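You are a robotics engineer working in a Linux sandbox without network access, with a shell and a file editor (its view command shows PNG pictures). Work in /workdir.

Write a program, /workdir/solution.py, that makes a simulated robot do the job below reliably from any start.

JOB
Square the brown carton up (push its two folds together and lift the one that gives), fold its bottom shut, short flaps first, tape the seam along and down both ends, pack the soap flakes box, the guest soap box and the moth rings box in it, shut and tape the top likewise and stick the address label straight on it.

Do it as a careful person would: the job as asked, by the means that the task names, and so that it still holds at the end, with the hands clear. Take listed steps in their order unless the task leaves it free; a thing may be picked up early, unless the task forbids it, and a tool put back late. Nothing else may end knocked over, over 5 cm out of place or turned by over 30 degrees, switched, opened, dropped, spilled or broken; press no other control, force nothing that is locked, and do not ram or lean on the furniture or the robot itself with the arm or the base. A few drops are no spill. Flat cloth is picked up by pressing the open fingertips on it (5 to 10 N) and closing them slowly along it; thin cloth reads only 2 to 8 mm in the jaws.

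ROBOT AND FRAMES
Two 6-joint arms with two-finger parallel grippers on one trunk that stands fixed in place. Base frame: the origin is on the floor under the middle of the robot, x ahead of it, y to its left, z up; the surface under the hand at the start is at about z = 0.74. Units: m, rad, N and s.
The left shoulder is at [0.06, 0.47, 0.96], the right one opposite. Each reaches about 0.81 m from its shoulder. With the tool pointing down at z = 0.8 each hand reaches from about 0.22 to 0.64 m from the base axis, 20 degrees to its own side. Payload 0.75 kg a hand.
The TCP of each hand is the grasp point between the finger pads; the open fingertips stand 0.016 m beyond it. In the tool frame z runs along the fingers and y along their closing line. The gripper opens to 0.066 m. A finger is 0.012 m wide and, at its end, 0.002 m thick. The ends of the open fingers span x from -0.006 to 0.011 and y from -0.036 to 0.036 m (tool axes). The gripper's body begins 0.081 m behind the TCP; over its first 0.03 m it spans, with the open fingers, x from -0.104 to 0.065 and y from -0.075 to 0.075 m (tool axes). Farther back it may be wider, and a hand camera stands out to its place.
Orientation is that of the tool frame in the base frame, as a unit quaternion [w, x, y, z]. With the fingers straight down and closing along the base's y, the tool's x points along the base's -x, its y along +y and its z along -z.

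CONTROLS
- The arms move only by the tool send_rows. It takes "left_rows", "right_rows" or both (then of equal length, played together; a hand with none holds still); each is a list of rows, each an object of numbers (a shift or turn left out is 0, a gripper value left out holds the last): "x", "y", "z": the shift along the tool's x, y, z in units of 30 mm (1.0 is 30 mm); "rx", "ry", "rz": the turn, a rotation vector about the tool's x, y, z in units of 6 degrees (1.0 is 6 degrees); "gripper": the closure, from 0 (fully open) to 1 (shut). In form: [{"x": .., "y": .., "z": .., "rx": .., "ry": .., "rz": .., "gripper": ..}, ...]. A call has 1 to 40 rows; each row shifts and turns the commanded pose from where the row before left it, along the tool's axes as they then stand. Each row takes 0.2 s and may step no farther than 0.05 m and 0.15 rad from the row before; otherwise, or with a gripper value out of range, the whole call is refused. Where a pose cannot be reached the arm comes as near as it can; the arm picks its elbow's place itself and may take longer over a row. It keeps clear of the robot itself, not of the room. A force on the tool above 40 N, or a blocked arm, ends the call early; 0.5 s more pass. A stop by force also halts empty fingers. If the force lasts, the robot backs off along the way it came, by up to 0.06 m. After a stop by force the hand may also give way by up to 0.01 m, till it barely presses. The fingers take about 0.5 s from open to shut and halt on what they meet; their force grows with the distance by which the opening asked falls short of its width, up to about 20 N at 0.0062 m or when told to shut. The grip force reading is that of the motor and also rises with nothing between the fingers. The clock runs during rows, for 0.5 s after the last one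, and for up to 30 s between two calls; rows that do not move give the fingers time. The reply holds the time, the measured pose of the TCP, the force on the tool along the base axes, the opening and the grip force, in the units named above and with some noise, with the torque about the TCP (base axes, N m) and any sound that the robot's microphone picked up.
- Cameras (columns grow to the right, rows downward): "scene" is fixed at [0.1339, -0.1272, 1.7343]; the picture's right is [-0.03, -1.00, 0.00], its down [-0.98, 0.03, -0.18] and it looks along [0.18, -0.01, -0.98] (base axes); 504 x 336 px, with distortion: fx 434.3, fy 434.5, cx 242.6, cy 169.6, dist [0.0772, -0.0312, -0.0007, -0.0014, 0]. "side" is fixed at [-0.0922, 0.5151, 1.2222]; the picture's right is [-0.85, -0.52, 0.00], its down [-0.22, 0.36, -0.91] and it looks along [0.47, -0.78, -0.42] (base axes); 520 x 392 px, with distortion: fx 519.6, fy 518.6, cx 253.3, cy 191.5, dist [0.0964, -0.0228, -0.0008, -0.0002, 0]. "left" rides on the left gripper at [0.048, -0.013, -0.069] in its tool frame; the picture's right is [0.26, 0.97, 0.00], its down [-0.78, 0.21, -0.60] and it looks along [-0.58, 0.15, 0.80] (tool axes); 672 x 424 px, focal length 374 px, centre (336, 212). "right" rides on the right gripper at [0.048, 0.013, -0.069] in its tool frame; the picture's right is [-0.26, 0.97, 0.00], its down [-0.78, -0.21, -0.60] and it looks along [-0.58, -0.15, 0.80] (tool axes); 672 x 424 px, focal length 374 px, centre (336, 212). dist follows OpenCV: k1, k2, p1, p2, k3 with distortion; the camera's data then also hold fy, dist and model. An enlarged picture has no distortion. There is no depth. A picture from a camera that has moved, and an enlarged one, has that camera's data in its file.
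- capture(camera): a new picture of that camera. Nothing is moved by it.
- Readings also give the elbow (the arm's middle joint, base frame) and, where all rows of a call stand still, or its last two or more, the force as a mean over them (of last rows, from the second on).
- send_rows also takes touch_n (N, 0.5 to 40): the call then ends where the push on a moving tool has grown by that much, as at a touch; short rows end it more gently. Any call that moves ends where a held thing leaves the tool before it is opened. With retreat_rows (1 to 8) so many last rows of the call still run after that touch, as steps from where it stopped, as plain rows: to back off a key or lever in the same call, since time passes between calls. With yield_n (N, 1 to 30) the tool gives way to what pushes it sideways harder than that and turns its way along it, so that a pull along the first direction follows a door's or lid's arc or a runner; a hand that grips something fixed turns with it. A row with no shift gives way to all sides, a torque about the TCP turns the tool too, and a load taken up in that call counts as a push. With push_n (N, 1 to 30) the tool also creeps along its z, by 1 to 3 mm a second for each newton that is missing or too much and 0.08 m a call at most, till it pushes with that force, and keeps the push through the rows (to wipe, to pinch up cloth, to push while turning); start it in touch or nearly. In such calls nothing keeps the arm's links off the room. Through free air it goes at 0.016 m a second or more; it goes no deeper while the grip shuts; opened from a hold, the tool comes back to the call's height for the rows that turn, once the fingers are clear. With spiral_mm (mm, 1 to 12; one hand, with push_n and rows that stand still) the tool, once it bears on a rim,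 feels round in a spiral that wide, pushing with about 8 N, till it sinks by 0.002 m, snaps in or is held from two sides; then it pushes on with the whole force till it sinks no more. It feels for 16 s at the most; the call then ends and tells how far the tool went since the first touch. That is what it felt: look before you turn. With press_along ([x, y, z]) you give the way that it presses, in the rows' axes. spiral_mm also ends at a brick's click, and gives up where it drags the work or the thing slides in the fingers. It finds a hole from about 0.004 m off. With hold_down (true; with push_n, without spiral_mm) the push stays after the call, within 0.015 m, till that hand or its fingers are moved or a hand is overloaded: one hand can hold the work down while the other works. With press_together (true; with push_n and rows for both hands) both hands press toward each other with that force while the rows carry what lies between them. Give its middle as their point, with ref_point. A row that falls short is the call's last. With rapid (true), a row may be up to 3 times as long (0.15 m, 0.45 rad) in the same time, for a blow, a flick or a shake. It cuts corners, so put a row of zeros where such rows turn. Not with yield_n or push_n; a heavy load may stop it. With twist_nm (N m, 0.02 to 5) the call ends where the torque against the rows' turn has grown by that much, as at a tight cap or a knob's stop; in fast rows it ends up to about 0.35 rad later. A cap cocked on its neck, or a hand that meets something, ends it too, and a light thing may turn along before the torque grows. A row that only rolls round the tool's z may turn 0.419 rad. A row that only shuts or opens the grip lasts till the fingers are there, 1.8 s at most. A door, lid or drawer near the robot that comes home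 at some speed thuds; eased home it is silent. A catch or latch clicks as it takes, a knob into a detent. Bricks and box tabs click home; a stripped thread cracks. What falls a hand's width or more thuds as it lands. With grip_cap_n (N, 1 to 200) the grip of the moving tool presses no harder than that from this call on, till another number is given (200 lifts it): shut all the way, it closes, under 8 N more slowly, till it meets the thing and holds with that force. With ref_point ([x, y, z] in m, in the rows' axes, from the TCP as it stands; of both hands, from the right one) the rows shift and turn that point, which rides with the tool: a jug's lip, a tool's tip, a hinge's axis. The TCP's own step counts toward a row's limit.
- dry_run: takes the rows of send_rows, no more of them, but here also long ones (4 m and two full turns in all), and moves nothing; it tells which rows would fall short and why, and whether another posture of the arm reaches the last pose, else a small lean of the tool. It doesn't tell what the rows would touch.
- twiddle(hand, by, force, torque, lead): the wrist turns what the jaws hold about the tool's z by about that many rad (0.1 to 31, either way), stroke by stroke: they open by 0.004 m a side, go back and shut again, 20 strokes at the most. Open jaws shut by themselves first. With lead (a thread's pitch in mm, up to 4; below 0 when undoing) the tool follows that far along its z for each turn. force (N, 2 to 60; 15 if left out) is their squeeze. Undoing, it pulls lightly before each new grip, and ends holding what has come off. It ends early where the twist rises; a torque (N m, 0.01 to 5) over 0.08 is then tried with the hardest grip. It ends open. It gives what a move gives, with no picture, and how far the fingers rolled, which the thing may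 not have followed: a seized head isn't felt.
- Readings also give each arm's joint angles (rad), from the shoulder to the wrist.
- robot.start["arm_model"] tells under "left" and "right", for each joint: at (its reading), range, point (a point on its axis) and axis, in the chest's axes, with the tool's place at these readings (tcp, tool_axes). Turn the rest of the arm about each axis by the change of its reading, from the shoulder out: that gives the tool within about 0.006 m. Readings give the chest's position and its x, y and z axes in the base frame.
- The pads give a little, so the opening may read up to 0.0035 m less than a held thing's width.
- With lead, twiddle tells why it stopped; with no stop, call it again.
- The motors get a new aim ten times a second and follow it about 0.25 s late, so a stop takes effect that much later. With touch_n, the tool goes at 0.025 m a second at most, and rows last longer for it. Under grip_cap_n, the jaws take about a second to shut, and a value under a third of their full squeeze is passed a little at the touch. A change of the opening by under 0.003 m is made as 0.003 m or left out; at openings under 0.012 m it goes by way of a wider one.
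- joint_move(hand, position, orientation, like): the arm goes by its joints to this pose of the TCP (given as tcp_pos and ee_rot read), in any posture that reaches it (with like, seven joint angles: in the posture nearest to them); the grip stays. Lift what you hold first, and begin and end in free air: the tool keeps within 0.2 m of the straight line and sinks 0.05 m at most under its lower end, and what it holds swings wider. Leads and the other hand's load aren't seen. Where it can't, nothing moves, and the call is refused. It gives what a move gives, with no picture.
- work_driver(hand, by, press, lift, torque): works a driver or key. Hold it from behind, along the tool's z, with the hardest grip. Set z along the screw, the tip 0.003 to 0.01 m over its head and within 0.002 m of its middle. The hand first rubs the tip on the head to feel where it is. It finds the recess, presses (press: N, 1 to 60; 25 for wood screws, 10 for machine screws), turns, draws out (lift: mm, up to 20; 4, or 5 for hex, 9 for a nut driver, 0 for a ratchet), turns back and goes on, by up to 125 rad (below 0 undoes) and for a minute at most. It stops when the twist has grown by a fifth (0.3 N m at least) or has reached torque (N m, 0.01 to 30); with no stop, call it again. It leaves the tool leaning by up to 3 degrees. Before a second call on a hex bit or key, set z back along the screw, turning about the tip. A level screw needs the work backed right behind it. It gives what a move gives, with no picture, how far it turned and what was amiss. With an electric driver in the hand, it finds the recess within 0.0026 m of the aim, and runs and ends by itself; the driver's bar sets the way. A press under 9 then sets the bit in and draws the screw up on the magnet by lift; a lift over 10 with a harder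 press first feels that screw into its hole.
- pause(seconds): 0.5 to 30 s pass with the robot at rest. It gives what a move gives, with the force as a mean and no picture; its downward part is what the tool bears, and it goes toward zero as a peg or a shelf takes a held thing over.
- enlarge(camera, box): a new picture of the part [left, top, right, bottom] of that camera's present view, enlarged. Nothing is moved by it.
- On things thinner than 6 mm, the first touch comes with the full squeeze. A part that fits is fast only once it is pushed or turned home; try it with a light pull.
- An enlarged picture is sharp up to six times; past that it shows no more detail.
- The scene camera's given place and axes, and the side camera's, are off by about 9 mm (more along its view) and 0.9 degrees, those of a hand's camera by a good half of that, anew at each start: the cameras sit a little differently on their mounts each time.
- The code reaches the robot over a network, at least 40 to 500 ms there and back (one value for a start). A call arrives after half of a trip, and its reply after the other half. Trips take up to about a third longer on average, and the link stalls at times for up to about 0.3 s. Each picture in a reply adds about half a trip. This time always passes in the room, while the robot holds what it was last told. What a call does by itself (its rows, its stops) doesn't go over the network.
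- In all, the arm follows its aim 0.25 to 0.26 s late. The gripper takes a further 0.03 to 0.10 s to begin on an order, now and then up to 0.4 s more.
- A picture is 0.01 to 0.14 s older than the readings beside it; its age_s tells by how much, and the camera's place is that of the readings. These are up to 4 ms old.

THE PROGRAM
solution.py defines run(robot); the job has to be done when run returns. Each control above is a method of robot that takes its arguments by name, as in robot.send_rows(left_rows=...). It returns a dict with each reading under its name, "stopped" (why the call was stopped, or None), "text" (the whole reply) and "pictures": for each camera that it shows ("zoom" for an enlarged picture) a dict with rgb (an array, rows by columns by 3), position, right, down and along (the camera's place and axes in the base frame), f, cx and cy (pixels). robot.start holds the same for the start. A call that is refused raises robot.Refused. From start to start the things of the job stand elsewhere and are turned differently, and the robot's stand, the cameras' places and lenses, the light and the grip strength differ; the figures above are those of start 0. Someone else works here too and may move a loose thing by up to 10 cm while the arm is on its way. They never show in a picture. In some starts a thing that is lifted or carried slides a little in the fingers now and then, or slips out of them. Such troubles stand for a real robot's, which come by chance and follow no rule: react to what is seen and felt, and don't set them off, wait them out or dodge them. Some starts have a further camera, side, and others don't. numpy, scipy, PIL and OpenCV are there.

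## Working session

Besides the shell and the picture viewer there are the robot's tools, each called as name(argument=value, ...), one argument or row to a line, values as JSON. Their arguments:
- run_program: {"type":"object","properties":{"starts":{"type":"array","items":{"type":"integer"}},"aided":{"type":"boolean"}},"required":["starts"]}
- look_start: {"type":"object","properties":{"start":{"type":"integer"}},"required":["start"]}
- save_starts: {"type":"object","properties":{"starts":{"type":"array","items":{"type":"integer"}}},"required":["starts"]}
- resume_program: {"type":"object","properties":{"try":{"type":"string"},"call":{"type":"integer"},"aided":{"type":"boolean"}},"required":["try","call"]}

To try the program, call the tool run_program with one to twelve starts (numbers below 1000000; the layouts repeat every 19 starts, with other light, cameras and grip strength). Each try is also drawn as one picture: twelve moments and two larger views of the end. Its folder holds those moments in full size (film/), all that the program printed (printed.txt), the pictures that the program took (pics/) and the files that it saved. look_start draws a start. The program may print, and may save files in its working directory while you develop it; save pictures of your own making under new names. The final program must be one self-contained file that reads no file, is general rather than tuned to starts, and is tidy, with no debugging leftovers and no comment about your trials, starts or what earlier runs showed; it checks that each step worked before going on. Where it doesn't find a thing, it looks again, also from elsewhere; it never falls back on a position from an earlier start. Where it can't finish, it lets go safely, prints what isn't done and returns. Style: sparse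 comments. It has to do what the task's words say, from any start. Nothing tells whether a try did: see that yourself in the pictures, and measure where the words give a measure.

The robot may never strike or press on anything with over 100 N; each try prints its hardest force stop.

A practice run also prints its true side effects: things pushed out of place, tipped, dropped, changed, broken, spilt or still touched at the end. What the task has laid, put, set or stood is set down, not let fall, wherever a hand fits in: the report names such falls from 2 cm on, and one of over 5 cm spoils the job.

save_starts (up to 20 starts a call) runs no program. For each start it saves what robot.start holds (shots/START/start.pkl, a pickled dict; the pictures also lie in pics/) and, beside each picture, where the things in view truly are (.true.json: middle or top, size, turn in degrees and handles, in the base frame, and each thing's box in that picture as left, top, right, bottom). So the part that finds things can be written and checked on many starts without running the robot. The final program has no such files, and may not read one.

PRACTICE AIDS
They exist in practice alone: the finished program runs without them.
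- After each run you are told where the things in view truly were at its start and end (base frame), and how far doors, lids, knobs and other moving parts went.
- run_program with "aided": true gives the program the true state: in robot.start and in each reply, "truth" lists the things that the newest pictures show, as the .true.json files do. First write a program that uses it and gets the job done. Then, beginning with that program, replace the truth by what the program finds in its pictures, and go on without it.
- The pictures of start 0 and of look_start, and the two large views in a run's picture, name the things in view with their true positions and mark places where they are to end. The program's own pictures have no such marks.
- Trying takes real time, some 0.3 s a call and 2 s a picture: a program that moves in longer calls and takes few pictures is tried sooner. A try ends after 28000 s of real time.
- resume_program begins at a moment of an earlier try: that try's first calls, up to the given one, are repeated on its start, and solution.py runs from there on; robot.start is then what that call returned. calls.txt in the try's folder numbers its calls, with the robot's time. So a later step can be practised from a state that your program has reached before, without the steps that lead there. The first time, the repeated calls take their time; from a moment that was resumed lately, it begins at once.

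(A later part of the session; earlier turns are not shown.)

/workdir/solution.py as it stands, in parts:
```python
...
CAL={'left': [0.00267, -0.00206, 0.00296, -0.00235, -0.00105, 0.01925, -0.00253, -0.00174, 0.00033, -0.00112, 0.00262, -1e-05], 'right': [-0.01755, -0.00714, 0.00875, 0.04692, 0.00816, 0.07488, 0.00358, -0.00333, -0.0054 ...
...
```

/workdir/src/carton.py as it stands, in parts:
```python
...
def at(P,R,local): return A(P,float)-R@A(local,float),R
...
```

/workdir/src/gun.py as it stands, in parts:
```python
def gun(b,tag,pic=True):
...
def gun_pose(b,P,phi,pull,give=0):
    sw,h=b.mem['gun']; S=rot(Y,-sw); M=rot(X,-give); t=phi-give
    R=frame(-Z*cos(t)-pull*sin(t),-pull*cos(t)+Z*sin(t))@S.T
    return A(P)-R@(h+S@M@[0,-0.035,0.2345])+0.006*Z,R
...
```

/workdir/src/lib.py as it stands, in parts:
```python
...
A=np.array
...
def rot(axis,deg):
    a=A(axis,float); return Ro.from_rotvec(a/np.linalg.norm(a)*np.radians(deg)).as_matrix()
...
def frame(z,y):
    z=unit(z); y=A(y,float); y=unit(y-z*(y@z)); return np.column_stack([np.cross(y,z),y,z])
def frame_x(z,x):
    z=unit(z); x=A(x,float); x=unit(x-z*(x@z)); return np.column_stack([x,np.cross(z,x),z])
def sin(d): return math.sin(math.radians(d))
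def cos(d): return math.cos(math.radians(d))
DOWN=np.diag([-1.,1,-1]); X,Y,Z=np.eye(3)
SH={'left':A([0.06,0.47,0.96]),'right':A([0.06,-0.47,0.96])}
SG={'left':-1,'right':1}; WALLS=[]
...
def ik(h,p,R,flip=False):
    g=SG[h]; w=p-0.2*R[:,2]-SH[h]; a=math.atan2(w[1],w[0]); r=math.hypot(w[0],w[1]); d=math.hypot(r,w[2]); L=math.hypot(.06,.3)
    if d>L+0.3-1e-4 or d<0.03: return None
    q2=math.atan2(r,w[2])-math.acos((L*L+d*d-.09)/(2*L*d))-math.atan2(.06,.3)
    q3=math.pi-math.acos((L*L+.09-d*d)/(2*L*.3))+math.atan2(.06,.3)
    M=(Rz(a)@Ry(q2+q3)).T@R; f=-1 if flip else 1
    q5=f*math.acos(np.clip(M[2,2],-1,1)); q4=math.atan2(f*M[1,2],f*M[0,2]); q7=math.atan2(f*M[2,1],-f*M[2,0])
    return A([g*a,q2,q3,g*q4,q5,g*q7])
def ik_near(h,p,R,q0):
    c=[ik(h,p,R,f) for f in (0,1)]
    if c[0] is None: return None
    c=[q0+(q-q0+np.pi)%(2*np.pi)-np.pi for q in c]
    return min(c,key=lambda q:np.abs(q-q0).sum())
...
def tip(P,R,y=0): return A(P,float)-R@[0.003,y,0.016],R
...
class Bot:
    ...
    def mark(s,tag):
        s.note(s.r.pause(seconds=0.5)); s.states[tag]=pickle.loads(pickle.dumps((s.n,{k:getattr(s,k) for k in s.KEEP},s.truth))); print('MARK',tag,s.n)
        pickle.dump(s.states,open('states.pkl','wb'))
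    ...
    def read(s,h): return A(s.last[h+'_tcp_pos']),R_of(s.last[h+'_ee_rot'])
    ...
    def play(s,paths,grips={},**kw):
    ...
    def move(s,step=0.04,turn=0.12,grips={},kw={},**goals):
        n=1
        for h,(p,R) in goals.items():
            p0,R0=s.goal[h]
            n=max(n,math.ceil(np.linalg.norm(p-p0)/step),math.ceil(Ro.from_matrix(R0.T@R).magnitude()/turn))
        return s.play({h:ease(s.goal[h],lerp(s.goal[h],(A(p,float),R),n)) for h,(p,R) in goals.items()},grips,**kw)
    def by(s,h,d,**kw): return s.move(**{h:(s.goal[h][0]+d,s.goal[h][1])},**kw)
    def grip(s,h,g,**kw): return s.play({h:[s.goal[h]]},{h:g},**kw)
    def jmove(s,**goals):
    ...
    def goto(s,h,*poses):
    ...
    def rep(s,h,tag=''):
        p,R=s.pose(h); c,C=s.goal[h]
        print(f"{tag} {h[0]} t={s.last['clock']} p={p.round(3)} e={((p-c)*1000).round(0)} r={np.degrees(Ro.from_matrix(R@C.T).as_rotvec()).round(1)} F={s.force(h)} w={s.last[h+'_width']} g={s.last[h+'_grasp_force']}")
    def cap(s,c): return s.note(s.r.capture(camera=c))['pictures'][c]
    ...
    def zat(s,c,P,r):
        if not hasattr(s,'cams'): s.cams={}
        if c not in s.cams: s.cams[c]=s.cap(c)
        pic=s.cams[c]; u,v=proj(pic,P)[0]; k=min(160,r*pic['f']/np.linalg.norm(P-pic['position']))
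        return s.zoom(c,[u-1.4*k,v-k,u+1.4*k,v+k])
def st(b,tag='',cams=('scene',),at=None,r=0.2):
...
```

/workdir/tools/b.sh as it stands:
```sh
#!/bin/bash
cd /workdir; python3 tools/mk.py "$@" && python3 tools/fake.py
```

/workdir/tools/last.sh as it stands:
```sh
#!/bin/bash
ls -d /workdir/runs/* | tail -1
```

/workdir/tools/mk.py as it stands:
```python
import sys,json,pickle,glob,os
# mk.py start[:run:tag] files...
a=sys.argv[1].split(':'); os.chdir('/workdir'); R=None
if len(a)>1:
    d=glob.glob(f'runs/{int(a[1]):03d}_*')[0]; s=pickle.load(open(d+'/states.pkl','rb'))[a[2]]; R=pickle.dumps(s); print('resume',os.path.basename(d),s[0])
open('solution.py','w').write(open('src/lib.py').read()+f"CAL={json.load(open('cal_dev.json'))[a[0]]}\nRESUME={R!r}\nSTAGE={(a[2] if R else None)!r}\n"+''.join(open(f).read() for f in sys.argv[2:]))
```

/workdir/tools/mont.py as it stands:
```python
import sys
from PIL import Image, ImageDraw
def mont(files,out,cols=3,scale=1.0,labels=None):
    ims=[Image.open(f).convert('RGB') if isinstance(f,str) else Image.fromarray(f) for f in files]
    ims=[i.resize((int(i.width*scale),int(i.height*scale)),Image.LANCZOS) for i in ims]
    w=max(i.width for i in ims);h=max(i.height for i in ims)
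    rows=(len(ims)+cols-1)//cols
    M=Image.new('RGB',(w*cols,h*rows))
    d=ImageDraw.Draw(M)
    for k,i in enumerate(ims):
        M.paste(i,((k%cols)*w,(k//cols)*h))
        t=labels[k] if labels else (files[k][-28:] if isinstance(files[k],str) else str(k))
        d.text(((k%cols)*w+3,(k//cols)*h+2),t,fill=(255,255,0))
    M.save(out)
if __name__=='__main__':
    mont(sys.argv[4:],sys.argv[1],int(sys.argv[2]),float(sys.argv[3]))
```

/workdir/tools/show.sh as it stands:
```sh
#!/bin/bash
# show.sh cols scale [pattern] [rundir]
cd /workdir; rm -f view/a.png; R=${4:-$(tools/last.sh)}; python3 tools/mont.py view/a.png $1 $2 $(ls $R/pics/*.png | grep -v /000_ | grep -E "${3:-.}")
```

```bash
cd /workdir
cat > src/e9.py <<'E'
def run(robot):
    b=Bot(robot,CAL); lin=lambda a,c,n: np.linspace(a,c,n+1)[1:]; ip=np.interp
    O,Q=A([0.319,-0.109,0.912]),rot(Z,-90); ex,ey=Q[:,0],Q[:,1]; P=lambda x,y,z: O+Q@[x,y,z]; WALLS[:]=O,Q
    def look_(t,c=('scene',),x=0):
        b.rep('right',t); st(b,t,c,P(x,0,0.0),0.14); gun(b,t,0)
    def H(x,z,az,lean=45): M=rot(Z,az); return tip(P(x,0,z),frame(-Z*cos(lean)+M@ex*sin(lean),M@ey))
    def G(x,z,phi,a,press,give=6.2):
        n=-ex*cos(a)+Z*sin(a); return gun_pose(b,P(x,0,z)+n*(0.0125-press),phi,ex,give)
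    b.mem['give']=6
    b.move(right=G(0.122,0.004,65,135,0,4),step=0.008); b.move(right=G(0.116,-0.01,84,180,0,-1),step=0.01); look_('out',('side',),0.1)
    for p in np.arange(0,0.026,0.003):
        r=b.play({'right':[G(0.108,-0.01,84,180,p,-1)]}); b.rep('right',str(p))
        if 'rip' in r['text']: break
    p+=0.003; look_('land',('side',),0.1)
    for z,g in((-0.02,2),(-0.03,4),(-0.04,5),(-0.05,5)):
        b.move(right=G(0.108,z,84+g,180,p,g),step=0.006); b.rep('right',str(z)); gun(b,'',0)
    look_('down',('side',),0.1)
    b.move(right=G(0.16,-0.02,60,180,0,0),step=0.015); b.move(right=G(0.2,0.05,35,180,0,0),step=0.015); look_('away',('side',),0.05)
    b.move(left=H(-0.1,0.05,0,42),step=0.015); b.mark('tacked')
E
tools/b.sh 6:64:end src/carton.py src/gun.py src/e9.py
```

```text
resume 064_start6 218
fake ok
left walls 6 @356: b.move(right=G(0.122,0.004,65,135,0,4),step=0.008); b.move(right=G(0.116,-0.01,84,180,0,-1),step=0.0
left walls 6 @358: r=b.play({'right':[G(0.108,-0.01,84,180,p,-1)]}); b.rep('right',str(p))
left walls 6 @362: b.move(right=G(0.108,z,84+g,180,p,g),step=0.006); b.rep('right',str(z)); gun(b,'',0)
left walls 6 @364: b.move(right=G(0.16,-0.02,60,180,0,0),step=0.015); b.move(right=G(0.2,0.05,35,180,0,0),step=0.015); 
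```

resume_program(
  try="064_start6",
  call=218,
  aided=true,
)

```text
start 6: the program ran to its end; ended at 363 s after 29 calls; force stops 0; side effects: parcel gun is still touched; picture: runs/065_start6/film.png
truly, at the start (base frame, m): brown carton middle [0.375, -0.055, 0.742], turned -94.0 degrees; soap flakes box middle [0.381, 0.119, 0.77], turned -148.0 degrees; brown carton inside top [0.333, -0.052, 0.818], turned -94.0 degrees; guest soap box middle [0.365, 0.24, 0.76], turned 172.0 degrees; moth rings box middle [0.243, 0.165, 0.771], turned -102.0 degrees; address label middle [0.513, 0.165, 0.815], turned -86.0 degrees; brown carton left wall middle [0.377, -0.025, 0.748], turned to 2.0 degrees (shut 90.0, open 0.0); brown carton left bottom flap middle [0.295, -0.02, 0.748], turned to 0.0 degrees (shut 90.0, open 0.0); brown carton front bottom flap middle [0.289, -0.05, 0.742], turned to 0.0 degrees (shut 90.0, open 0.0); brown carton back wall middle [0.366, -0.205, 0.751], turned to 178.0 degrees (shut 90.0, open 0.0); brown carton left top flap middle [0.46, -0.031, 0.748], turned to 0.0 degrees (shut 90.0, open 0.0); brown carton back bottom flap middle [0.279, -0.199, 0.751], turned to 0.0 degrees (shut 90.0, open 0.0); brown carton front top flap middle [0.462, -0.061, 0.742], turned to 0.0 degrees (shut 90.0, open 0.0); brown carton right wall middle [0.364, -0.235, 0.744], turned to 2.0 degrees (shut 90.0, open 0.0); brown carton back top flap middle [0.452, -0.211, 0.751], turned to 0.0 degrees (shut 90.0, open 0.0); brown carton right bottom flap middle [0.281, -0.229, 0.744], turned to -0.0 degrees (shut 90.0, open 0.0)
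truly, at the end (base frame, m): brown carton middle [0.243, -0.104, 0.864], turned -89.0 degrees; soap flakes box middle [0.301, 0.411, 0.77], turned -89.0 degrees; brown carton inside top [0.319, -0.103, 0.906], turned -89.0 degrees; guest soap box middle [0.404, 0.472, 0.76], turned 90.0 degrees; moth rings box middle [0.302, 0.521, 0.771], turned -90.0 degrees; address label middle [0.513, 0.165, 0.815], turned -86.0 degrees; brown carton left bottom flap middle [0.317, -0.037, 0.908], turned to 90.0 degrees (shut 90.0, open 0.0); brown carton left wall middle [0.318, 0.001, 0.864], turned to 87.5 degrees (shut 90.0, open 0.0); brown carton front bottom flap middle [0.281, -0.103, 0.912], turned to 90.3 degrees (shut 90.0, open 0.0); red tape gun middle [0.319, -0.368, 1.107], turned 90.0 degrees; brown carton back bottom flap middle [0.358, -0.108, 0.912], turned to 90.3 degrees (shut 90.0, open 0.0); brown carton back wall middle [0.396, -0.108, 0.864], turned to 92.5 degrees (shut 90.0, open 0.0); brown carton right bottom flap middle [0.322, -0.175, 0.908], turned to 90.0 degrees (shut 90.0, open 0.0); brown carton left top flap middle [0.318, 0.001, 0.782], turned to 0.7 degrees (shut 90.0, open 0.0); brown carton front top flap middle [0.243, -0.104, 0.778], turned to 1.0 degrees (shut 90.0, open 0.0); brown carton back top flap middle [0.396, -0.108, 0.778], turned to 0.6 degrees (shut 90.0, open 0.0)
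truly, parts that move: brown carton left wall turns from 90 (shut) to 0 (open) degrees: 2 at the start, 2 to 87.5 on the way, 87.5 at the end; brown carton left bottom flap turns from 90 (shut) to 0 (open) degrees: 0 at the start, 0 to 90 on the way, 90 at the end; brown carton front bottom flap turns from 90 (shut) to 0 (open) degrees: 0 at the start, 0 to 90.3 on the way, 90.3 at the end; brown carton back wall turns from 90 (shut) to 0 (open) degrees: 178 at the start, 92.5 to 178 on the way, 92.5 at the end; brown carton left top flap turns from 90 (shut) to 0 (open) degrees: 0 at the start, 0 to 0.7 on the way, 0.7 at the end; brown carton back bottom flap turns from 90 (shut) to 0 (open) degrees: 0 at the start, 0 to 90.3 on the way, 90.3 at the end; brown carton front top flap turns from 90 (shut) to 0 (open) degrees: 0 at the start, 0 to 1.2 on the way, 1 at the end; brown carton right wall turns from 90 (shut) to 0 (open) degrees: 2 at the start, 2 to 87.5 on the way, 87.5 at the end
out r t=330.6 p=[ 0.314 -0.473  0.968] e=[-2. -0. -2.] r=[-0.5  0.5  0.2] F=[-2.7  3.3 -3. ] w=0.0221 g=31.6
out | C [0.242, -0.109, 0.864] -90.0 90 | in [0.319, -0.109, 0.906] -90.0 | BB=90.3 BT=0.8 FB=90.3 FT=0.8 LB=90.0 LT=0.7 RB=90.0 RW=87.5
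out in tool: h [-2. -0.  6.] swing -1.7 inplane -3.2
0.0 r t=334.2 p=[ 0.315 -0.466  0.968] e=[-1. -1. -1.] r=[-1.1 -0.2  0.4] F=[ 5.1 -4.5 -7.5] w=0.0221 g=32.3
TEXT ['heard: rip']
0.003 r t=335.0 p=[ 0.315 -0.464  0.968] e=[-1. -3. -1.] r=[-1.5 -0.3  0.3] F=[  5.6 -10.5  -7.1] w=0.0221 g=32.1
land r t=335.0 p=[ 0.315 -0.464  0.968] e=[-1. -3. -1.] r=[-1.5 -0.3  0.3] F=[  5.6 -10.5  -7.1] w=0.0221 g=32.1
land | C [0.242, -0.109, 0.864] -90.0 90 | in [0.319, -0.109, 0.906] -90.0 | BB=90.3 BT=0.9 FB=90.3 FT=0.8 LB=90.0 LT=0.7 RB=90.0 RW=87.5
land in tool: h [-2.  0.  6.] swing -1.8 inplane -4.2
TEXT ['heard: rip']
-0.02 r t=339.1 p=[ 0.315 -0.462  0.95 ] e=[-1. -2. -2.] r=[-1.3 -0.1  0.1] F=[ 1.1 -6.5  0. ] w=0.0221 g=31.9
 in tool: h [-1.  0.  5.] swing -1.1 inplane -4.6
-0.03 r t=342.0 p=[ 0.315 -0.463  0.932] e=[-2. -1. -2.] r=[-0.9  0.4  0.3] F=[-3.7  2.8 -1.4] w=0.0223 g=31.7
 in tool: h [-2. -0.  6.] swing -1.5 inplane -4.3
-0.04 r t=344.8 p=[ 0.315 -0.465  0.917] e=[-1. -2. -2.] r=[-1.  -0.3 -0.1] F=[-5.1  2.7 -0.8] w=0.0223 g=31.7
 in tool: h [-2.  0.  5.] swing -1.9 inplane -4.8
-0.05 r t=347.3 p=[ 0.315 -0.465  0.908] e=[-1. -2. -2.] r=[-1.3 -0.4  0. ] F=[-3.6  2.6 -0.8] w=0.0223 g=32.3
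 in tool: h [-3. -0.  5.] swing -1.8 inplane -4.5
down r t=348.5 p=[ 0.315 -0.465  0.908] e=[-1. -3. -2.] r=[-1.3 -0.4  0. ] F=[-3.6  2.4 -0.4] w=0.0223 g=31.9
down | C [0.242, -0.109, 0.864] -90.0 90 | in [0.319, -0.109, 0.906] -90.0 | BB=90.3 BT=0.8 FB=90.3 FT=0.7 LB=90.0 LT=0.7 RB=90.0 RW=87.5
down in tool: h [-2.  0.  6.] swing -1.8 inplane -4.5
TEXT ['heard: snap']
away r t=357.0 p=[ 0.315 -0.431  1.184] e=[-1. -2. -2.] r=[-0.7  0.7 -0.1] F=[-5.6  1.5 -9.7] w=0.0223 g=31.8
away | C [0.242, -0.109, 0.864] -90.0 90 | in [0.319, -0.109, 0.906] -90.0 | BB=90.3 BT=0.8 BW=92.5 FB=90.3 FT=0.7 LB=90.0 LT=0.7 LW=87.5 RB=90.0
away in tool: h [-2. -1.  6.] swing -1.3 inplane -5.0
MARK tacked 247
```

```bash
cd /workdir && tools/show.sh 4 0.85 "zoom"
```

```text
(no output)
```

View /workdir/view/a.png

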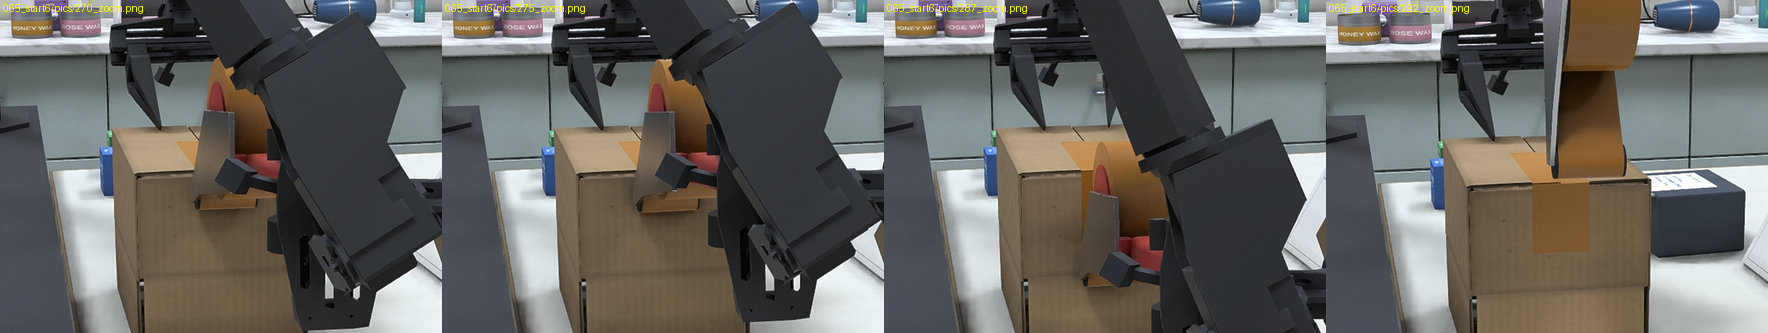

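```bash
cd /workdir
sed -n '/^def run/,$p' runs/044_start6/solution.py | cut -c1-260; grep -n "turn(" runs/043_start6/solution.py | cut -c1-250; cat runs/044_start6/printed.txt | cut -c1-200 | head -30
```

```text
def run(robot):
    b=Bot(robot,CAL)
    O=A([0.363,0.004,0.74]); Q=rot(Z,-92); ex=Q[:,0]
    look_=lambda t,c=('side',): st(b,t,c,A([0.33,0,0.87]),0.17)
    if STAGE=='braced':
        turn(b,O,A([0.335,O[1],0]),ex,-90,0.022*Z,lambda t:0,(0.124,0.078),lambda t: t in('turned','free') and look_(t))
        b.move(**{h:(b.goal[h][0]+0.12*Z+0.02*SG[h]*ex,b.goal[h][1]) for h in SH}); b.mark('over')
    b.cap('scene'); O,Q=stand_frame(b) if 'fake' not in str(type(robot)).lower() else (A([0.335,0,0.912]),Q); print(O,Q[:,0])
    close(b,O,Q,look_); b.mark('closed')
237:def turn(b,c0,c1,ex,deg,off,tilt,half,look_):
269:    turn(b,O,A([0.33,O[1],0]),ex,-90,0.025*Z,lambda t:25*t,(0.125,0.075),look_); b.mark('over')
left [(np.float64(0.3501651591330701), 1), (np.float64(0.42817010709530057), -1)]
right [(np.float64(0.44525198447320746), 1), (np.float64(0.35596954115316337), -1)]
 l t=138.4 p=[0.376 0.128 0.843] e=[5. 7. 3.] r=[ 0.3 -0.2  0.4] F=[-11.1  21.2   7.5] w=0.0655 g=0.0
 r t=138.4 p=[ 0.369 -0.12   0.842] e=[ 7. -7.  2.] r=[ 0.1 -0.4 -0.8] F=[ -7.8 -22.1   9.3] w=0.066 g=0.0
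 l t=144.4 p=[0.367 0.127 0.882] e=[6. 7. 1.] r=[ 0.2 -0.1  0.8] F=[ 1.8 11.9  2. ] w=0.0658 g=0.3
 r t=144.4 p=[ 0.361 -0.122  0.881] e=[ 8. -8.  1.] r=[-0.1 -0.4 -1.5] F=[ -0.1 -14.8   2. ] w=0.066 g=0.1
turned | C [0.265, 0.007, 0.889] -91.0 91 | in [0.343, 0.007, 0.93] -91.0 | BB=0.0 BT=0.0 FT=0.3 LB=46.6 LT=0.8 RB=-0.0 RT=-0.0 RW=87.6
free | C [0.262, 0.012, 0.864] -90.0 90 | in [0.338, 0.012, 0.906] -90.0 | BB=0.0 BT=0.0 FT=0.3 LB=46.6 LT=0.8 RB=-0.0 RT=-0.0 RW=84.2
MARK over 100
[0.338  0.0045 0.912 ] [ 0. -1.  0.]
s50.0 | C [0.282, 0.018, 0.864] -74.0 90 | in [0.356, 0.039, 0.906] -74.0 | BB=0.0 FB=-4.2 FT=0.3 LB=57.4 LT=0.8 RB=7.1 RT=-0.0 RW=84.6
s96.0 | C [0.264, 0.027, 0.864] -67.0 90 | in [0.335, 0.057, 0.906] -67.0 | BB=0.0 BT=0.1 FB=-3.3 FT=0.6 LB=50.2 RB=1.5 RT=-0.0 RW=84.2
 l t=167.3 p=[0.314 0.026 0.925] e=[0. 1. 1.] r=[-0.1 -0.6  0.1] F=[ 0.4 -0.3  2. ] w=0.0655 g=0.1
 r t=167.3 p=[ 0.368 -0.071  0.915] e=[ 0.  0. -0.] r=[-0.1 -0.4  0. ] F=[ 1.3 -0.2  2.7] w=0.0 g=24.2
span | C [0.258, 0.026, 0.864] -68.0 90 | in [0.329, 0.055, 0.906] -68.0 | BB=0.0 BT=0.1 FB=-3.4 FT=0.6 LB=50.2 RB=1.5 RT=-0.0 RW=84.1
 l t=172.5 p=[0.314 0.005 0.927] e=[1. 0. 2.] r=[ 0.3 -0.4  0.1] F=[-4.7  8.6 -0.7] w=0.0655 g=0.1
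spanned | C [0.258, 0.026, 0.864] -68.0 90 | in [0.328, 0.055, 0.906] -68.0 | BB=0.0 BT=0.1 FB=-3.5 FT=0.6 LB=50.1 RB=1.5 RT=-0.0 RW=84.1
l45.0 | C [0.257, 0.026, 0.864] -68.0 90 | in [0.328, 0.055, 0.906] -68.0 | BB=0.0 BT=0.1 FB=-3.5 FT=0.6 LB=50.0 RB=1.5 RT=-0.0 RW=84.0
l90.0 | C [0.257, 0.026, 0.864] -68.0 90 | in [0.328, 0.055, 0.906] -68.0 | BB=0.0 BT=0.1 FB=-3.5 FT=0.6 LB=49.9 RB=1.5 RT=-0.0 RW=84.0
 r t=186.5 p=[ 0.359 -0.086  0.919] e=[-0. -0. -0.] r=[-0.3 -0.4 -0. ] F=[-0.3 -0.9  1.3] w=0.0 g=24.1
out | C [0.246, 0.091, 0.864] -76.0 90 | in [0.32, 0.11, 0.906] -76.0 | BB=0.0 BT=0.2 FB=-3.6 LB=45.8 LT=0.8 RB=1.4 RT=0.0 RW=83.2
 l t=200.8 p=[0.339 0.065 0.944] e=[ 2. -2. 23.] r=[-2.3 -0.2  1. ] F=[-3.5  7.9 22.5] w=0.066 g=1.0
both | C [0.305, 0.103, 0.864] -84.0 90 | in [0.382, 0.112, 0.906] -84.0 | BB=0.0 BT=2.8 FB=-2.2 FT=-1.6 LB=45.7 RB=1.4 RT=0.0 RW=84.4
closed | C [0.305, 0.103, 0.864] -84.0 90 | in [0.382, 0.112, 0.906] -84.0 | BB=0.0 BT=2.8 FB=-2.3 FT=-1.6 LB=45.7 RB=1.4 RT=0.0 RW=84.4
MARK closed 141
```

```bash
cd /workdir && cat > src/e10.py <<'E'
def flip(b,c0,c1,ex,deg,off,tilt,corners,look_):
    ey=np.cross(Z,ex)
    def pose(h,t,gap,up=0):
        M=rot(ex,deg*t); out=SG[h]*ex; w=M@ey; n=np.cross(ex,w); c=c0+(c1-c0)*t
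        c[2]=0.74-min((M@(y*ey+z*Z))[2] for y,z in corners)+up
        R=frame_x(-out*cos(tilt(t))-n*sin(tilt(t)),n)
        return at(c+M@off+out*(0.108+gap),R,[0.0035,0,0.016])
    T=np.linspace(0,1,1+abs(deg)//6)
    for h in SH:
        b.goto(h,pose(h,0,0.05,0.15),*[pose(h,t,0,0.015) for t in T])
    b.move(**{h:pose(h,0,0.025) for h in SH},grips={h:0 for h in SH},step=0.025)
    b.move(**{h:pose(h,0,-0.007) for h in SH},step=0.005); b.rep('left'); b.rep('right'); look_('grip')
    b.move(**{h:pose(h,0,-0.007,0.02) for h in SH},step=0.008)
    b.play({h:[pose(h,t,-0.007,0.02) for t in T[1:len(T)//2]] for h in SH}); look_('half')
    b.play({h:[pose(h,t,-0.007,0.02) for t in T[len(T)//2:]] for h in SH}); b.rep('left'); b.rep('right'); look_('turned')
    b.move(**{h:pose(h,1,-0.007,0) for h in SH},step=0.004); look_('down')
    b.move(**{h:pose(h,1,0.025) for h in SH},step=0.008); b.move(**{h:pose(h,1,0.05,0.15) for h in SH}); look_('free')
def put_gun(b,G,yaw):
    Q=rot(Z,yaw); u=Q[:,0]; R=frame_x(-Z,-u); p=G+Q@[-0.088,-0.0175,0.008]; sw=b.mem['gun'][0]
    def arc(a,up=0): return p+u*(0.241*(1-cos(a))+0.03*sin(a))+Z*(0.241*sin(a)-0.03*(1-cos(a))+up),rot(Q[:,1],-min(15,a/3))@R
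    a0=75+sw; print(a0)
    b.move(right=arc(a0,0.05)); gun(b,'above'); b.move(right=arc(a0,0.01),step=0.02); b.move(right=arc(a0),step=0.004); b.rep('right')
    for a1 in(50,25,0):
        b.play({'right':[arc(a,-0.002) for a in np.linspace(a0,a1,6)[1:]]}); a0=a1; b.rep('right'); b.zat('side',G,0.2); print(b.truth.get('red tape gun'))
    b.grip('right',0); b.by('right',0.1*Z); b.zat('side',G,0.2); print(b.truth.get('red tape gun')); del b.mem['gun']
def run(robot):
    b=Bot(robot,CAL); lin=lambda a,c,n: np.linspace(a,c,n+1)[1:]; ip=np.interp
    O,Q=A([0.316,-0.1145,0.912]),rot(Z,-92); ex,ey=Q[:,0],Q[:,1]; P=lambda x,y,z: O+Q@[x,y,z]; WALLS[:]=O,Q
    b.jmove(left=(A([0.3,0.2,1.05]),DOWN)); b.jmove(right=(A([0.4,-0.45,1.12]),DOWN))
    put_gun(b,A([0.376,-0.464,0.769]),2); b.mark('put')
    O=A([0.316,-0.124,0.912]); WALLS[:]=[]
    flip(b,O,A([0.33,-0.11,0]),ex,-180,-0.018*Z,lambda t:5-10*t,[(y,z) for y in(-0.078,0.078) for z in(-0.124,0.048)],lambda t: st(b,t,('side',),O-0.06*Z,0.2))
    b.cap('scene'); b.mark('upright')
E
tools/b.sh 6:64:taped src/carton.py src/gun.py src/e10.py
```

```text
resume 064_start6 272
FAKE FAIL [(378, 'flip(b,O,A([0.33,-0.11,0]),ex,-180,-0.018*Z,lambda t:5-10*t,[(y,z) for y in(-0.078,0.078) '), (356, 'b.goto(h,pose(h,0,0.05,0.15),*[pose(h,t,0,0.015) for t in T])')] RuntimeError('no posture right 0.005979879726366821 [ 0.3099 -0.2981  0.9939] [-0.1117  0.0422  2.4893 -1.6837 -1.5432 -2.5332]')
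right table -16 @368: b.move(right=arc(a0,0.05)); gun(b,'above'); b.move(right=arc(a0,0.01),step=0.02); b.move(right=arc(a
right table -224 @370: b.play({'right':[arc(a,-0.002) for a in np.linspace(a0,a1,6)[1:]]}); a0=a1; b.rep('right'); b.zat('s
right table -224 @371: b.grip('right',0); b.by('right',0.1*Z); b.zat('side',G,0.2); print(b.truth.get('red tape gun')); del
```

```bash
cd /workdir && cat > /tmp/t.py <<'E'
exec(open('src/lib.py').read()); exec(open('src/carton.py').read())
ex=rot(Z,-92)[:,0]; ey=np.cross(Z,ex)
for h in SH:
  for deg in(-180,180):
    for flip in(0,1):
        q=None; out=[]
        for t in np.linspace(0,1,31):
            M=rot(ex,deg*t); o=SG[h]*ex; n=np.cross(ex,M@ey); tl=5-10*t
            R=frame_x(-o*cos(tl)-n*sin(tl),n); p=A([0.33,-0.11,0.85])+o*0.124
            q=ik(h,p,R,flip) if q is None else ik_near(h,p,R,q); out.append(q)
        print(h,deg,flip,out[0].round(2),out[15].round(2),out[-1].round(2))
E
python3 /tmp/t.py
```

```text
left -180 0 [0.74 0.76 1.93 2.19 1.2  0.37] [0.74 0.81 1.91 2.23 1.3  1.9 ] [0.74 0.76 1.93 2.19 1.2  3.51]
left -180 1 [ 0.74  0.76  1.93 -0.95 -1.2  -2.78] [ 0.74  0.81  1.91 -0.91 -1.3  -1.24] [ 0.74  0.76  1.93 -0.95 -1.2   0.37]
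left 180 0 [0.74 0.76 1.93 2.19 1.2  0.37] [ 0.74  0.81  1.91  2.23  1.3  -1.24] [ 0.74  0.76  1.93  2.19  1.2  -2.78]
left 180 1 [ 0.74  0.76  1.93 -0.95 -1.2  -2.78] [ 0.74  0.81  1.91 -0.91 -1.3  -4.38] [ 0.74  0.76  1.93 -0.95 -1.2  -5.92]
right -180 0 [0.14 0.64 2.39 1.74 1.46 0.11] [0.14 0.71 2.37 1.74 1.56 1.64] [0.14 0.64 2.39 1.74 1.46 3.26]
right -180 1 [ 0.14  0.64  2.39 -1.41 -1.46 -3.03] [ 0.14  0.71  2.37 -1.4  -1.56 -1.5 ] [ 0.14  0.64  2.39 -1.41 -1.46  0.11]
right 180 0 [0.14 0.64 2.39 1.74 1.46 0.11] [ 0.14  0.71  2.37  1.74  1.56 -1.5 ] [ 0.14  0.64  2.39  1.74  1.46 -3.03]
right 180 1 [ 0.14  0.64  2.39 -1.41 -1.46 -3.03] [ 0.14  0.71  2.37 -1.4  -1.56 -4.64] [ 0.14  0.64  2.39 -1.41 -1.46 -6.17]
```

```bash
cd /workdir && sed -i 's/M=rot(ex,deg\*t); out=SG\[h\]\*ex; w=M@ey; n=np.cross(ex,w); c=c0/M=rot(ex,deg*t); out=SG[h]*ex; n=M@Z; c=c0/; s/R=frame_x(-out\*cos(tilt(t))-n\*sin(tilt(t)),n)/R=frame_x(-out*cos(tilt(t))-n*sin(tilt(t)),rot(ex,-18)@n)/' src/e10.py && tools/b.sh 6:64:taped src/carton.py src/gun.py src/e10.py
```

```text
resume 064_start6 272
fake ok
right table -16 @368: b.move(right=arc(a0,0.05)); gun(b,'above'); b.move(right=arc(a0,0.01),step=0.02); b.move(right=arc(a
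right table -224 @370: b.play({'right':[arc(a,-0.002) for a in np.linspace(a0,a1,6)[1:]]}); a0=a1; b.rep('right'); b.zat('s
right table -224 @371: b.grip('right',0); b.by('right',0.1*Z); b.zat('side',G,0.2); print(b.truth.get('red tape gun')); del
left table 4 @357: b.move(**{h:pose(h,0,0.025) for h in SH},grips={h:0 for h in SH},step=0.025)
right table 5 @357: b.move(**{h:pose(h,0,0.025) for h in SH},grips={h:0 for h in SH},step=0.025)
left table 1 @358: b.move(**{h:pose(h,0,-0.007) for h in SH},step=0.005); b.rep('left'); b.rep('right'); look_('grip')
right table 2 @358: b.move(**{h:pose(h,0,-0.007) for h in SH},step=0.005); b.rep('left'); b.rep('right'); look_('grip')
right keepout 10 @360: b.play({h:[pose(h,t,-0.007,0.02) for t in T[1:len(T)//2]] for h in SH}); look_('half')
right keepout 8 @361: b.play({h:[pose(h,t,-0.007,0.02) for t in T[len(T)//2:]] for h in SH}); b.rep('left'); b.rep('right'
```

```bash
cd /workdir && sed -i 's/-0.018\*Z,lambda t:5-10\*t/-0.012*Z,lambda t:7-14*t/' src/e10.py && tools/b.sh 6:64:taped src/carton.py src/gun.py src/e10.py | grep -v "right table -"
```

```text
resume 064_start6 272
fake ok
```

resume_program(
  try="064_start6",
  call=272,
  aided=true,
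)

```text
start 6: the program ran to its end; ended at 458 s after 39 calls; force stops 0; side effects: none; picture: runs/066_start6/film.png
truly, at the start (base frame, m): brown carton middle [0.375, -0.055, 0.742], turned -94.0 degrees; soap flakes box middle [0.381, 0.119, 0.77], turned -148.0 degrees; brown carton inside top [0.333, -0.052, 0.818], turned -94.0 degrees; guest soap box middle [0.365, 0.24, 0.76], turned 172.0 degrees; moth rings box middle [0.243, 0.165, 0.771], turned -102.0 degrees; address label middle [0.513, 0.165, 0.815], turned -86.0 degrees; brown carton left wall middle [0.377, -0.025, 0.748], turned to 2.0 degrees (shut 90.0, open 0.0); brown carton left bottom flap middle [0.295, -0.02, 0.748], turned to 0.0 degrees (shut 90.0, open 0.0); brown carton front bottom flap middle [0.289, -0.05, 0.742], turned to 0.0 degrees (shut 90.0, open 0.0); brown carton back wall middle [0.366, -0.205, 0.751], turned to 178.0 degrees (shut 90.0, open 0.0); brown carton left top flap middle [0.46, -0.031, 0.748], turned to 0.0 degrees (shut 90.0, open 0.0); brown carton back bottom flap middle [0.279, -0.199, 0.751], turned to 0.0 degrees (shut 90.0, open 0.0); brown carton front top flap middle [0.462, -0.061, 0.742], turned to 0.0 degrees (shut 90.0, open 0.0); brown carton right wall middle [0.364, -0.235, 0.744], turned to 2.0 degrees (shut 90.0, open 0.0); brown carton back top flap middle [0.452, -0.211, 0.751], turned to 0.0 degrees (shut 90.0, open 0.0); brown carton right bottom flap middle [0.281, -0.229, 0.744], turned to -0.0 degrees (shut 90.0, open 0.0)
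truly, at the end (base frame, m): brown carton middle [0.416, -0.107, 0.79], turned -92.0 degrees; soap flakes box middle [0.301, 0.411, 0.77], turned -89.0 degrees; brown carton inside top [0.339, -0.104, 0.748], turned -92.0 degrees; guest soap box middle [0.404, 0.472, 0.76], turned 90.0 degrees; moth rings box middle [0.302, 0.521, 0.771], turned -90.0 degrees; address label middle [0.513, 0.165, 0.815], turned -86.0 degrees; brown carton left top flap middle [0.342, -0.001, 0.872], turned to 0.7 degrees (shut 90.0, open 0.0); brown carton right top flap middle [0.336, -0.214, 0.872], turned to -0.0 degrees (shut 90.0, open 0.0); brown carton left wall middle [0.342, -0.001, 0.79], turned to 87.5 degrees (shut 90.0, open 0.0); brown carton right wall middle [0.335, -0.214, 0.79], turned to 87.5 degrees (shut 90.0, open 0.0); brown carton back top flap middle [0.263, -0.108, 0.876], turned to 1.3 degrees (shut 90.0, open 0.0); brown carton front top flap middle [0.417, -0.107, 0.876], turned to -1.3 degrees (shut 90.0, open 0.0); brown carton left bottom flap middle [0.343, -0.039, 0.746], turned to 89.9 degrees (shut 90.0, open 0.0); brown carton right bottom flap middle [0.335, -0.176, 0.746], turned to 89.9 degrees (shut 90.0, open 0.0); brown carton back wall middle [0.262, -0.108, 0.79], turned to 92.5 degrees (shut 90.0, open 0.0); red tape gun middle [0.383, -0.467, 0.769], turned 2.0 degrees
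truly, parts that move: brown carton left wall turns from 90 (shut) to 0 (open) degrees: 2 at the start, 2 to 87.5 on the way, 87.5 at the end; brown carton left bottom flap turns from 90 (shut) to 0 (open) degrees: 0 at the start, 0 to 90 on the way, 89.9 at the end; brown carton front bottom flap turns from 90 (shut) to 0 (open) degrees: 0 at the start, 0 to 90.3 on the way, 90.2 at the end; brown carton back wall turns from 90 (shut) to 0 (open) degrees: 178 at the start, 92.5 to 178 on the way, 92.5 at the end; brown carton left top flap turns from 90 (shut) to 0 (open) degrees: 0 at the start, 0 to 0.7 on the way, 0.7 at the end; brown carton back bottom flap turns from 90 (shut) to 0 (open) degrees: 0 at the start, 0 to 90.3 on the way, 90.2 at the end; brown carton front top flap turns from 90 (shut) to 0 (open) degrees: 0 at the start, -1.9 to 1.3 on the way, -1.3 at the end; brown carton right wall turns from 90 (shut) to 0 (open) degrees: 2 at the start, 2 to 87.5 on the way, 87.5 at the end
73.21130467408368
above in tool: h [-2. -2. 11.] swing -0.8 inplane 0.4
 r t=412.9 p=[ 0.491 -0.479  0.991] e=[ 2. -2.  5.] r=[-0.1 -0.7  0. ] F=[ 5.7  0.2 12.1] w=0.0216 g=31.9
 r t=414.6 p=[ 0.399 -0.483  0.953] e=[ 1. -2.  4.] r=[-0.2 -0.6 -0.2] F=[8.3 0.  0.9] w=0.0218 g=32.1
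{'name': 'red tape gun', 'centre': [0.462, -0.466, 0.871], 'size': [0.307, 0.125, 0.058], 'yaw': 1.0, 'tilt': 50, 'foot_top_z': [0.734, 1.007], 'handles': [[0.402, -0.484, 0.943]]}
 r t=416.5 p=[ 0.324 -0.485  0.875] e=[ 0. -2.  1.] r=[-0.3 -0.4  0.1] F=[2.3 0.4 3.3] w=0.0218 g=31.6
{'name': 'red tape gun', 'centre': [0.41, -0.466, 0.827], 'size': [0.307, 0.125, 0.058], 'yaw': 2.0, 'tilt': 25, 'foot_top_z': [0.736, 0.917], 'handles': [[0.325, -0.486, 0.866]]}
 r t=418.3 p=[ 0.291 -0.486  0.779] e=[ 3. -2.  4.] r=[ 0.1 -0.8  0. ] F=[2.7 1.2 2. ] w=0.0218 g=31.8
{'name': 'red tape gun', 'centre': [0.383, -0.467, 0.769], 'size': [0.307, 0.125, 0.058], 'yaw': 2.0, 'tilt': 0, 'foot_top_z': [0.74, 0.798], 'handles': [[0.29, -0.487, 0.769]]}
{'name': 'red tape gun', 'centre': [0.383, -0.467, 0.769], 'size': [0.307, 0.125, 0.058], 'yaw': 2.0, 'tilt': 0, 'foot_top_z': [0.74, 0.798], 'handles': [[0.29, -0.487, 0.769]]}
MARK put 289
 l t=434.8 p=[0.329 0.003 0.854] e=[10.  9.  3.] r=[ 0.1 -0.3  1.2] F=[-6.3 32.6  8.5] w=0.066 g=0.3
 r t=434.8 p=[ 0.318 -0.251  0.851] e=[ 7. -9.  1.] r=[-0.4 -0.3 -1.4] F=[ -5.6 -28.8   6.1] w=0.0658 g=0.1
grip | C [0.248, -0.119, 0.864] -93.0 90 | in [0.325, -0.123, 0.906] -93.0 | BB=90.2 BT=4.3 FB=90.3 FT=-1.9 LB=90.0 RB=90.0 RT=-0.0 RW=87.4
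half | C [0.327, -0.115, 0.931] -93.0 174 | in None None | BB=90.2 BT=1.4 FB=90.3 FT=-1.4 LB=89.9 LT=0.7 RB=89.9 RT=-0.0 RW=87.5
 l t=446.5 p=[0.348 0.018 0.82 ] e=[13. 12. -5.] r=[ 0.9 -0.3  1.6] F=[-5.7 26.2  3.9] w=0.0655 g=0.0
 r t=446.5 p=[ 0.331 -0.233  0.826] e=[ 4. -6.  1.] r=[-0.4 -0.9 -0.4] F=[ -6.  -21.2   4.6] w=0.066 g=0.0
turned | C [0.421, -0.11, 0.807] -94.0 90 | in None None | BB=90.2 BT=1.3 FB=90.2 FT=-1.3 LB=89.9 LT=0.7 RB=89.9 RT=-0.0 RW=87.5
down | C [0.422, -0.109, 0.79] -93.0 90 | in None None | BB=90.2 BT=1.3 FB=90.2 FT=-1.3 LB=89.9 LT=0.7 RB=89.9 RT=-0.0 RW=87.5
free | C [0.416, -0.107, 0.79] -92.0 90 | in None None | BT=1.3 FB=90.2 FT=-1.3 LB=89.9 LT=0.7 RB=89.9 RT=-0.0 RW=87.5
MARK upright 311
```

```bash
cd /workdir
tools/show.sh 4 0.85 "zoom|scene"
```

```text
(no output)
```

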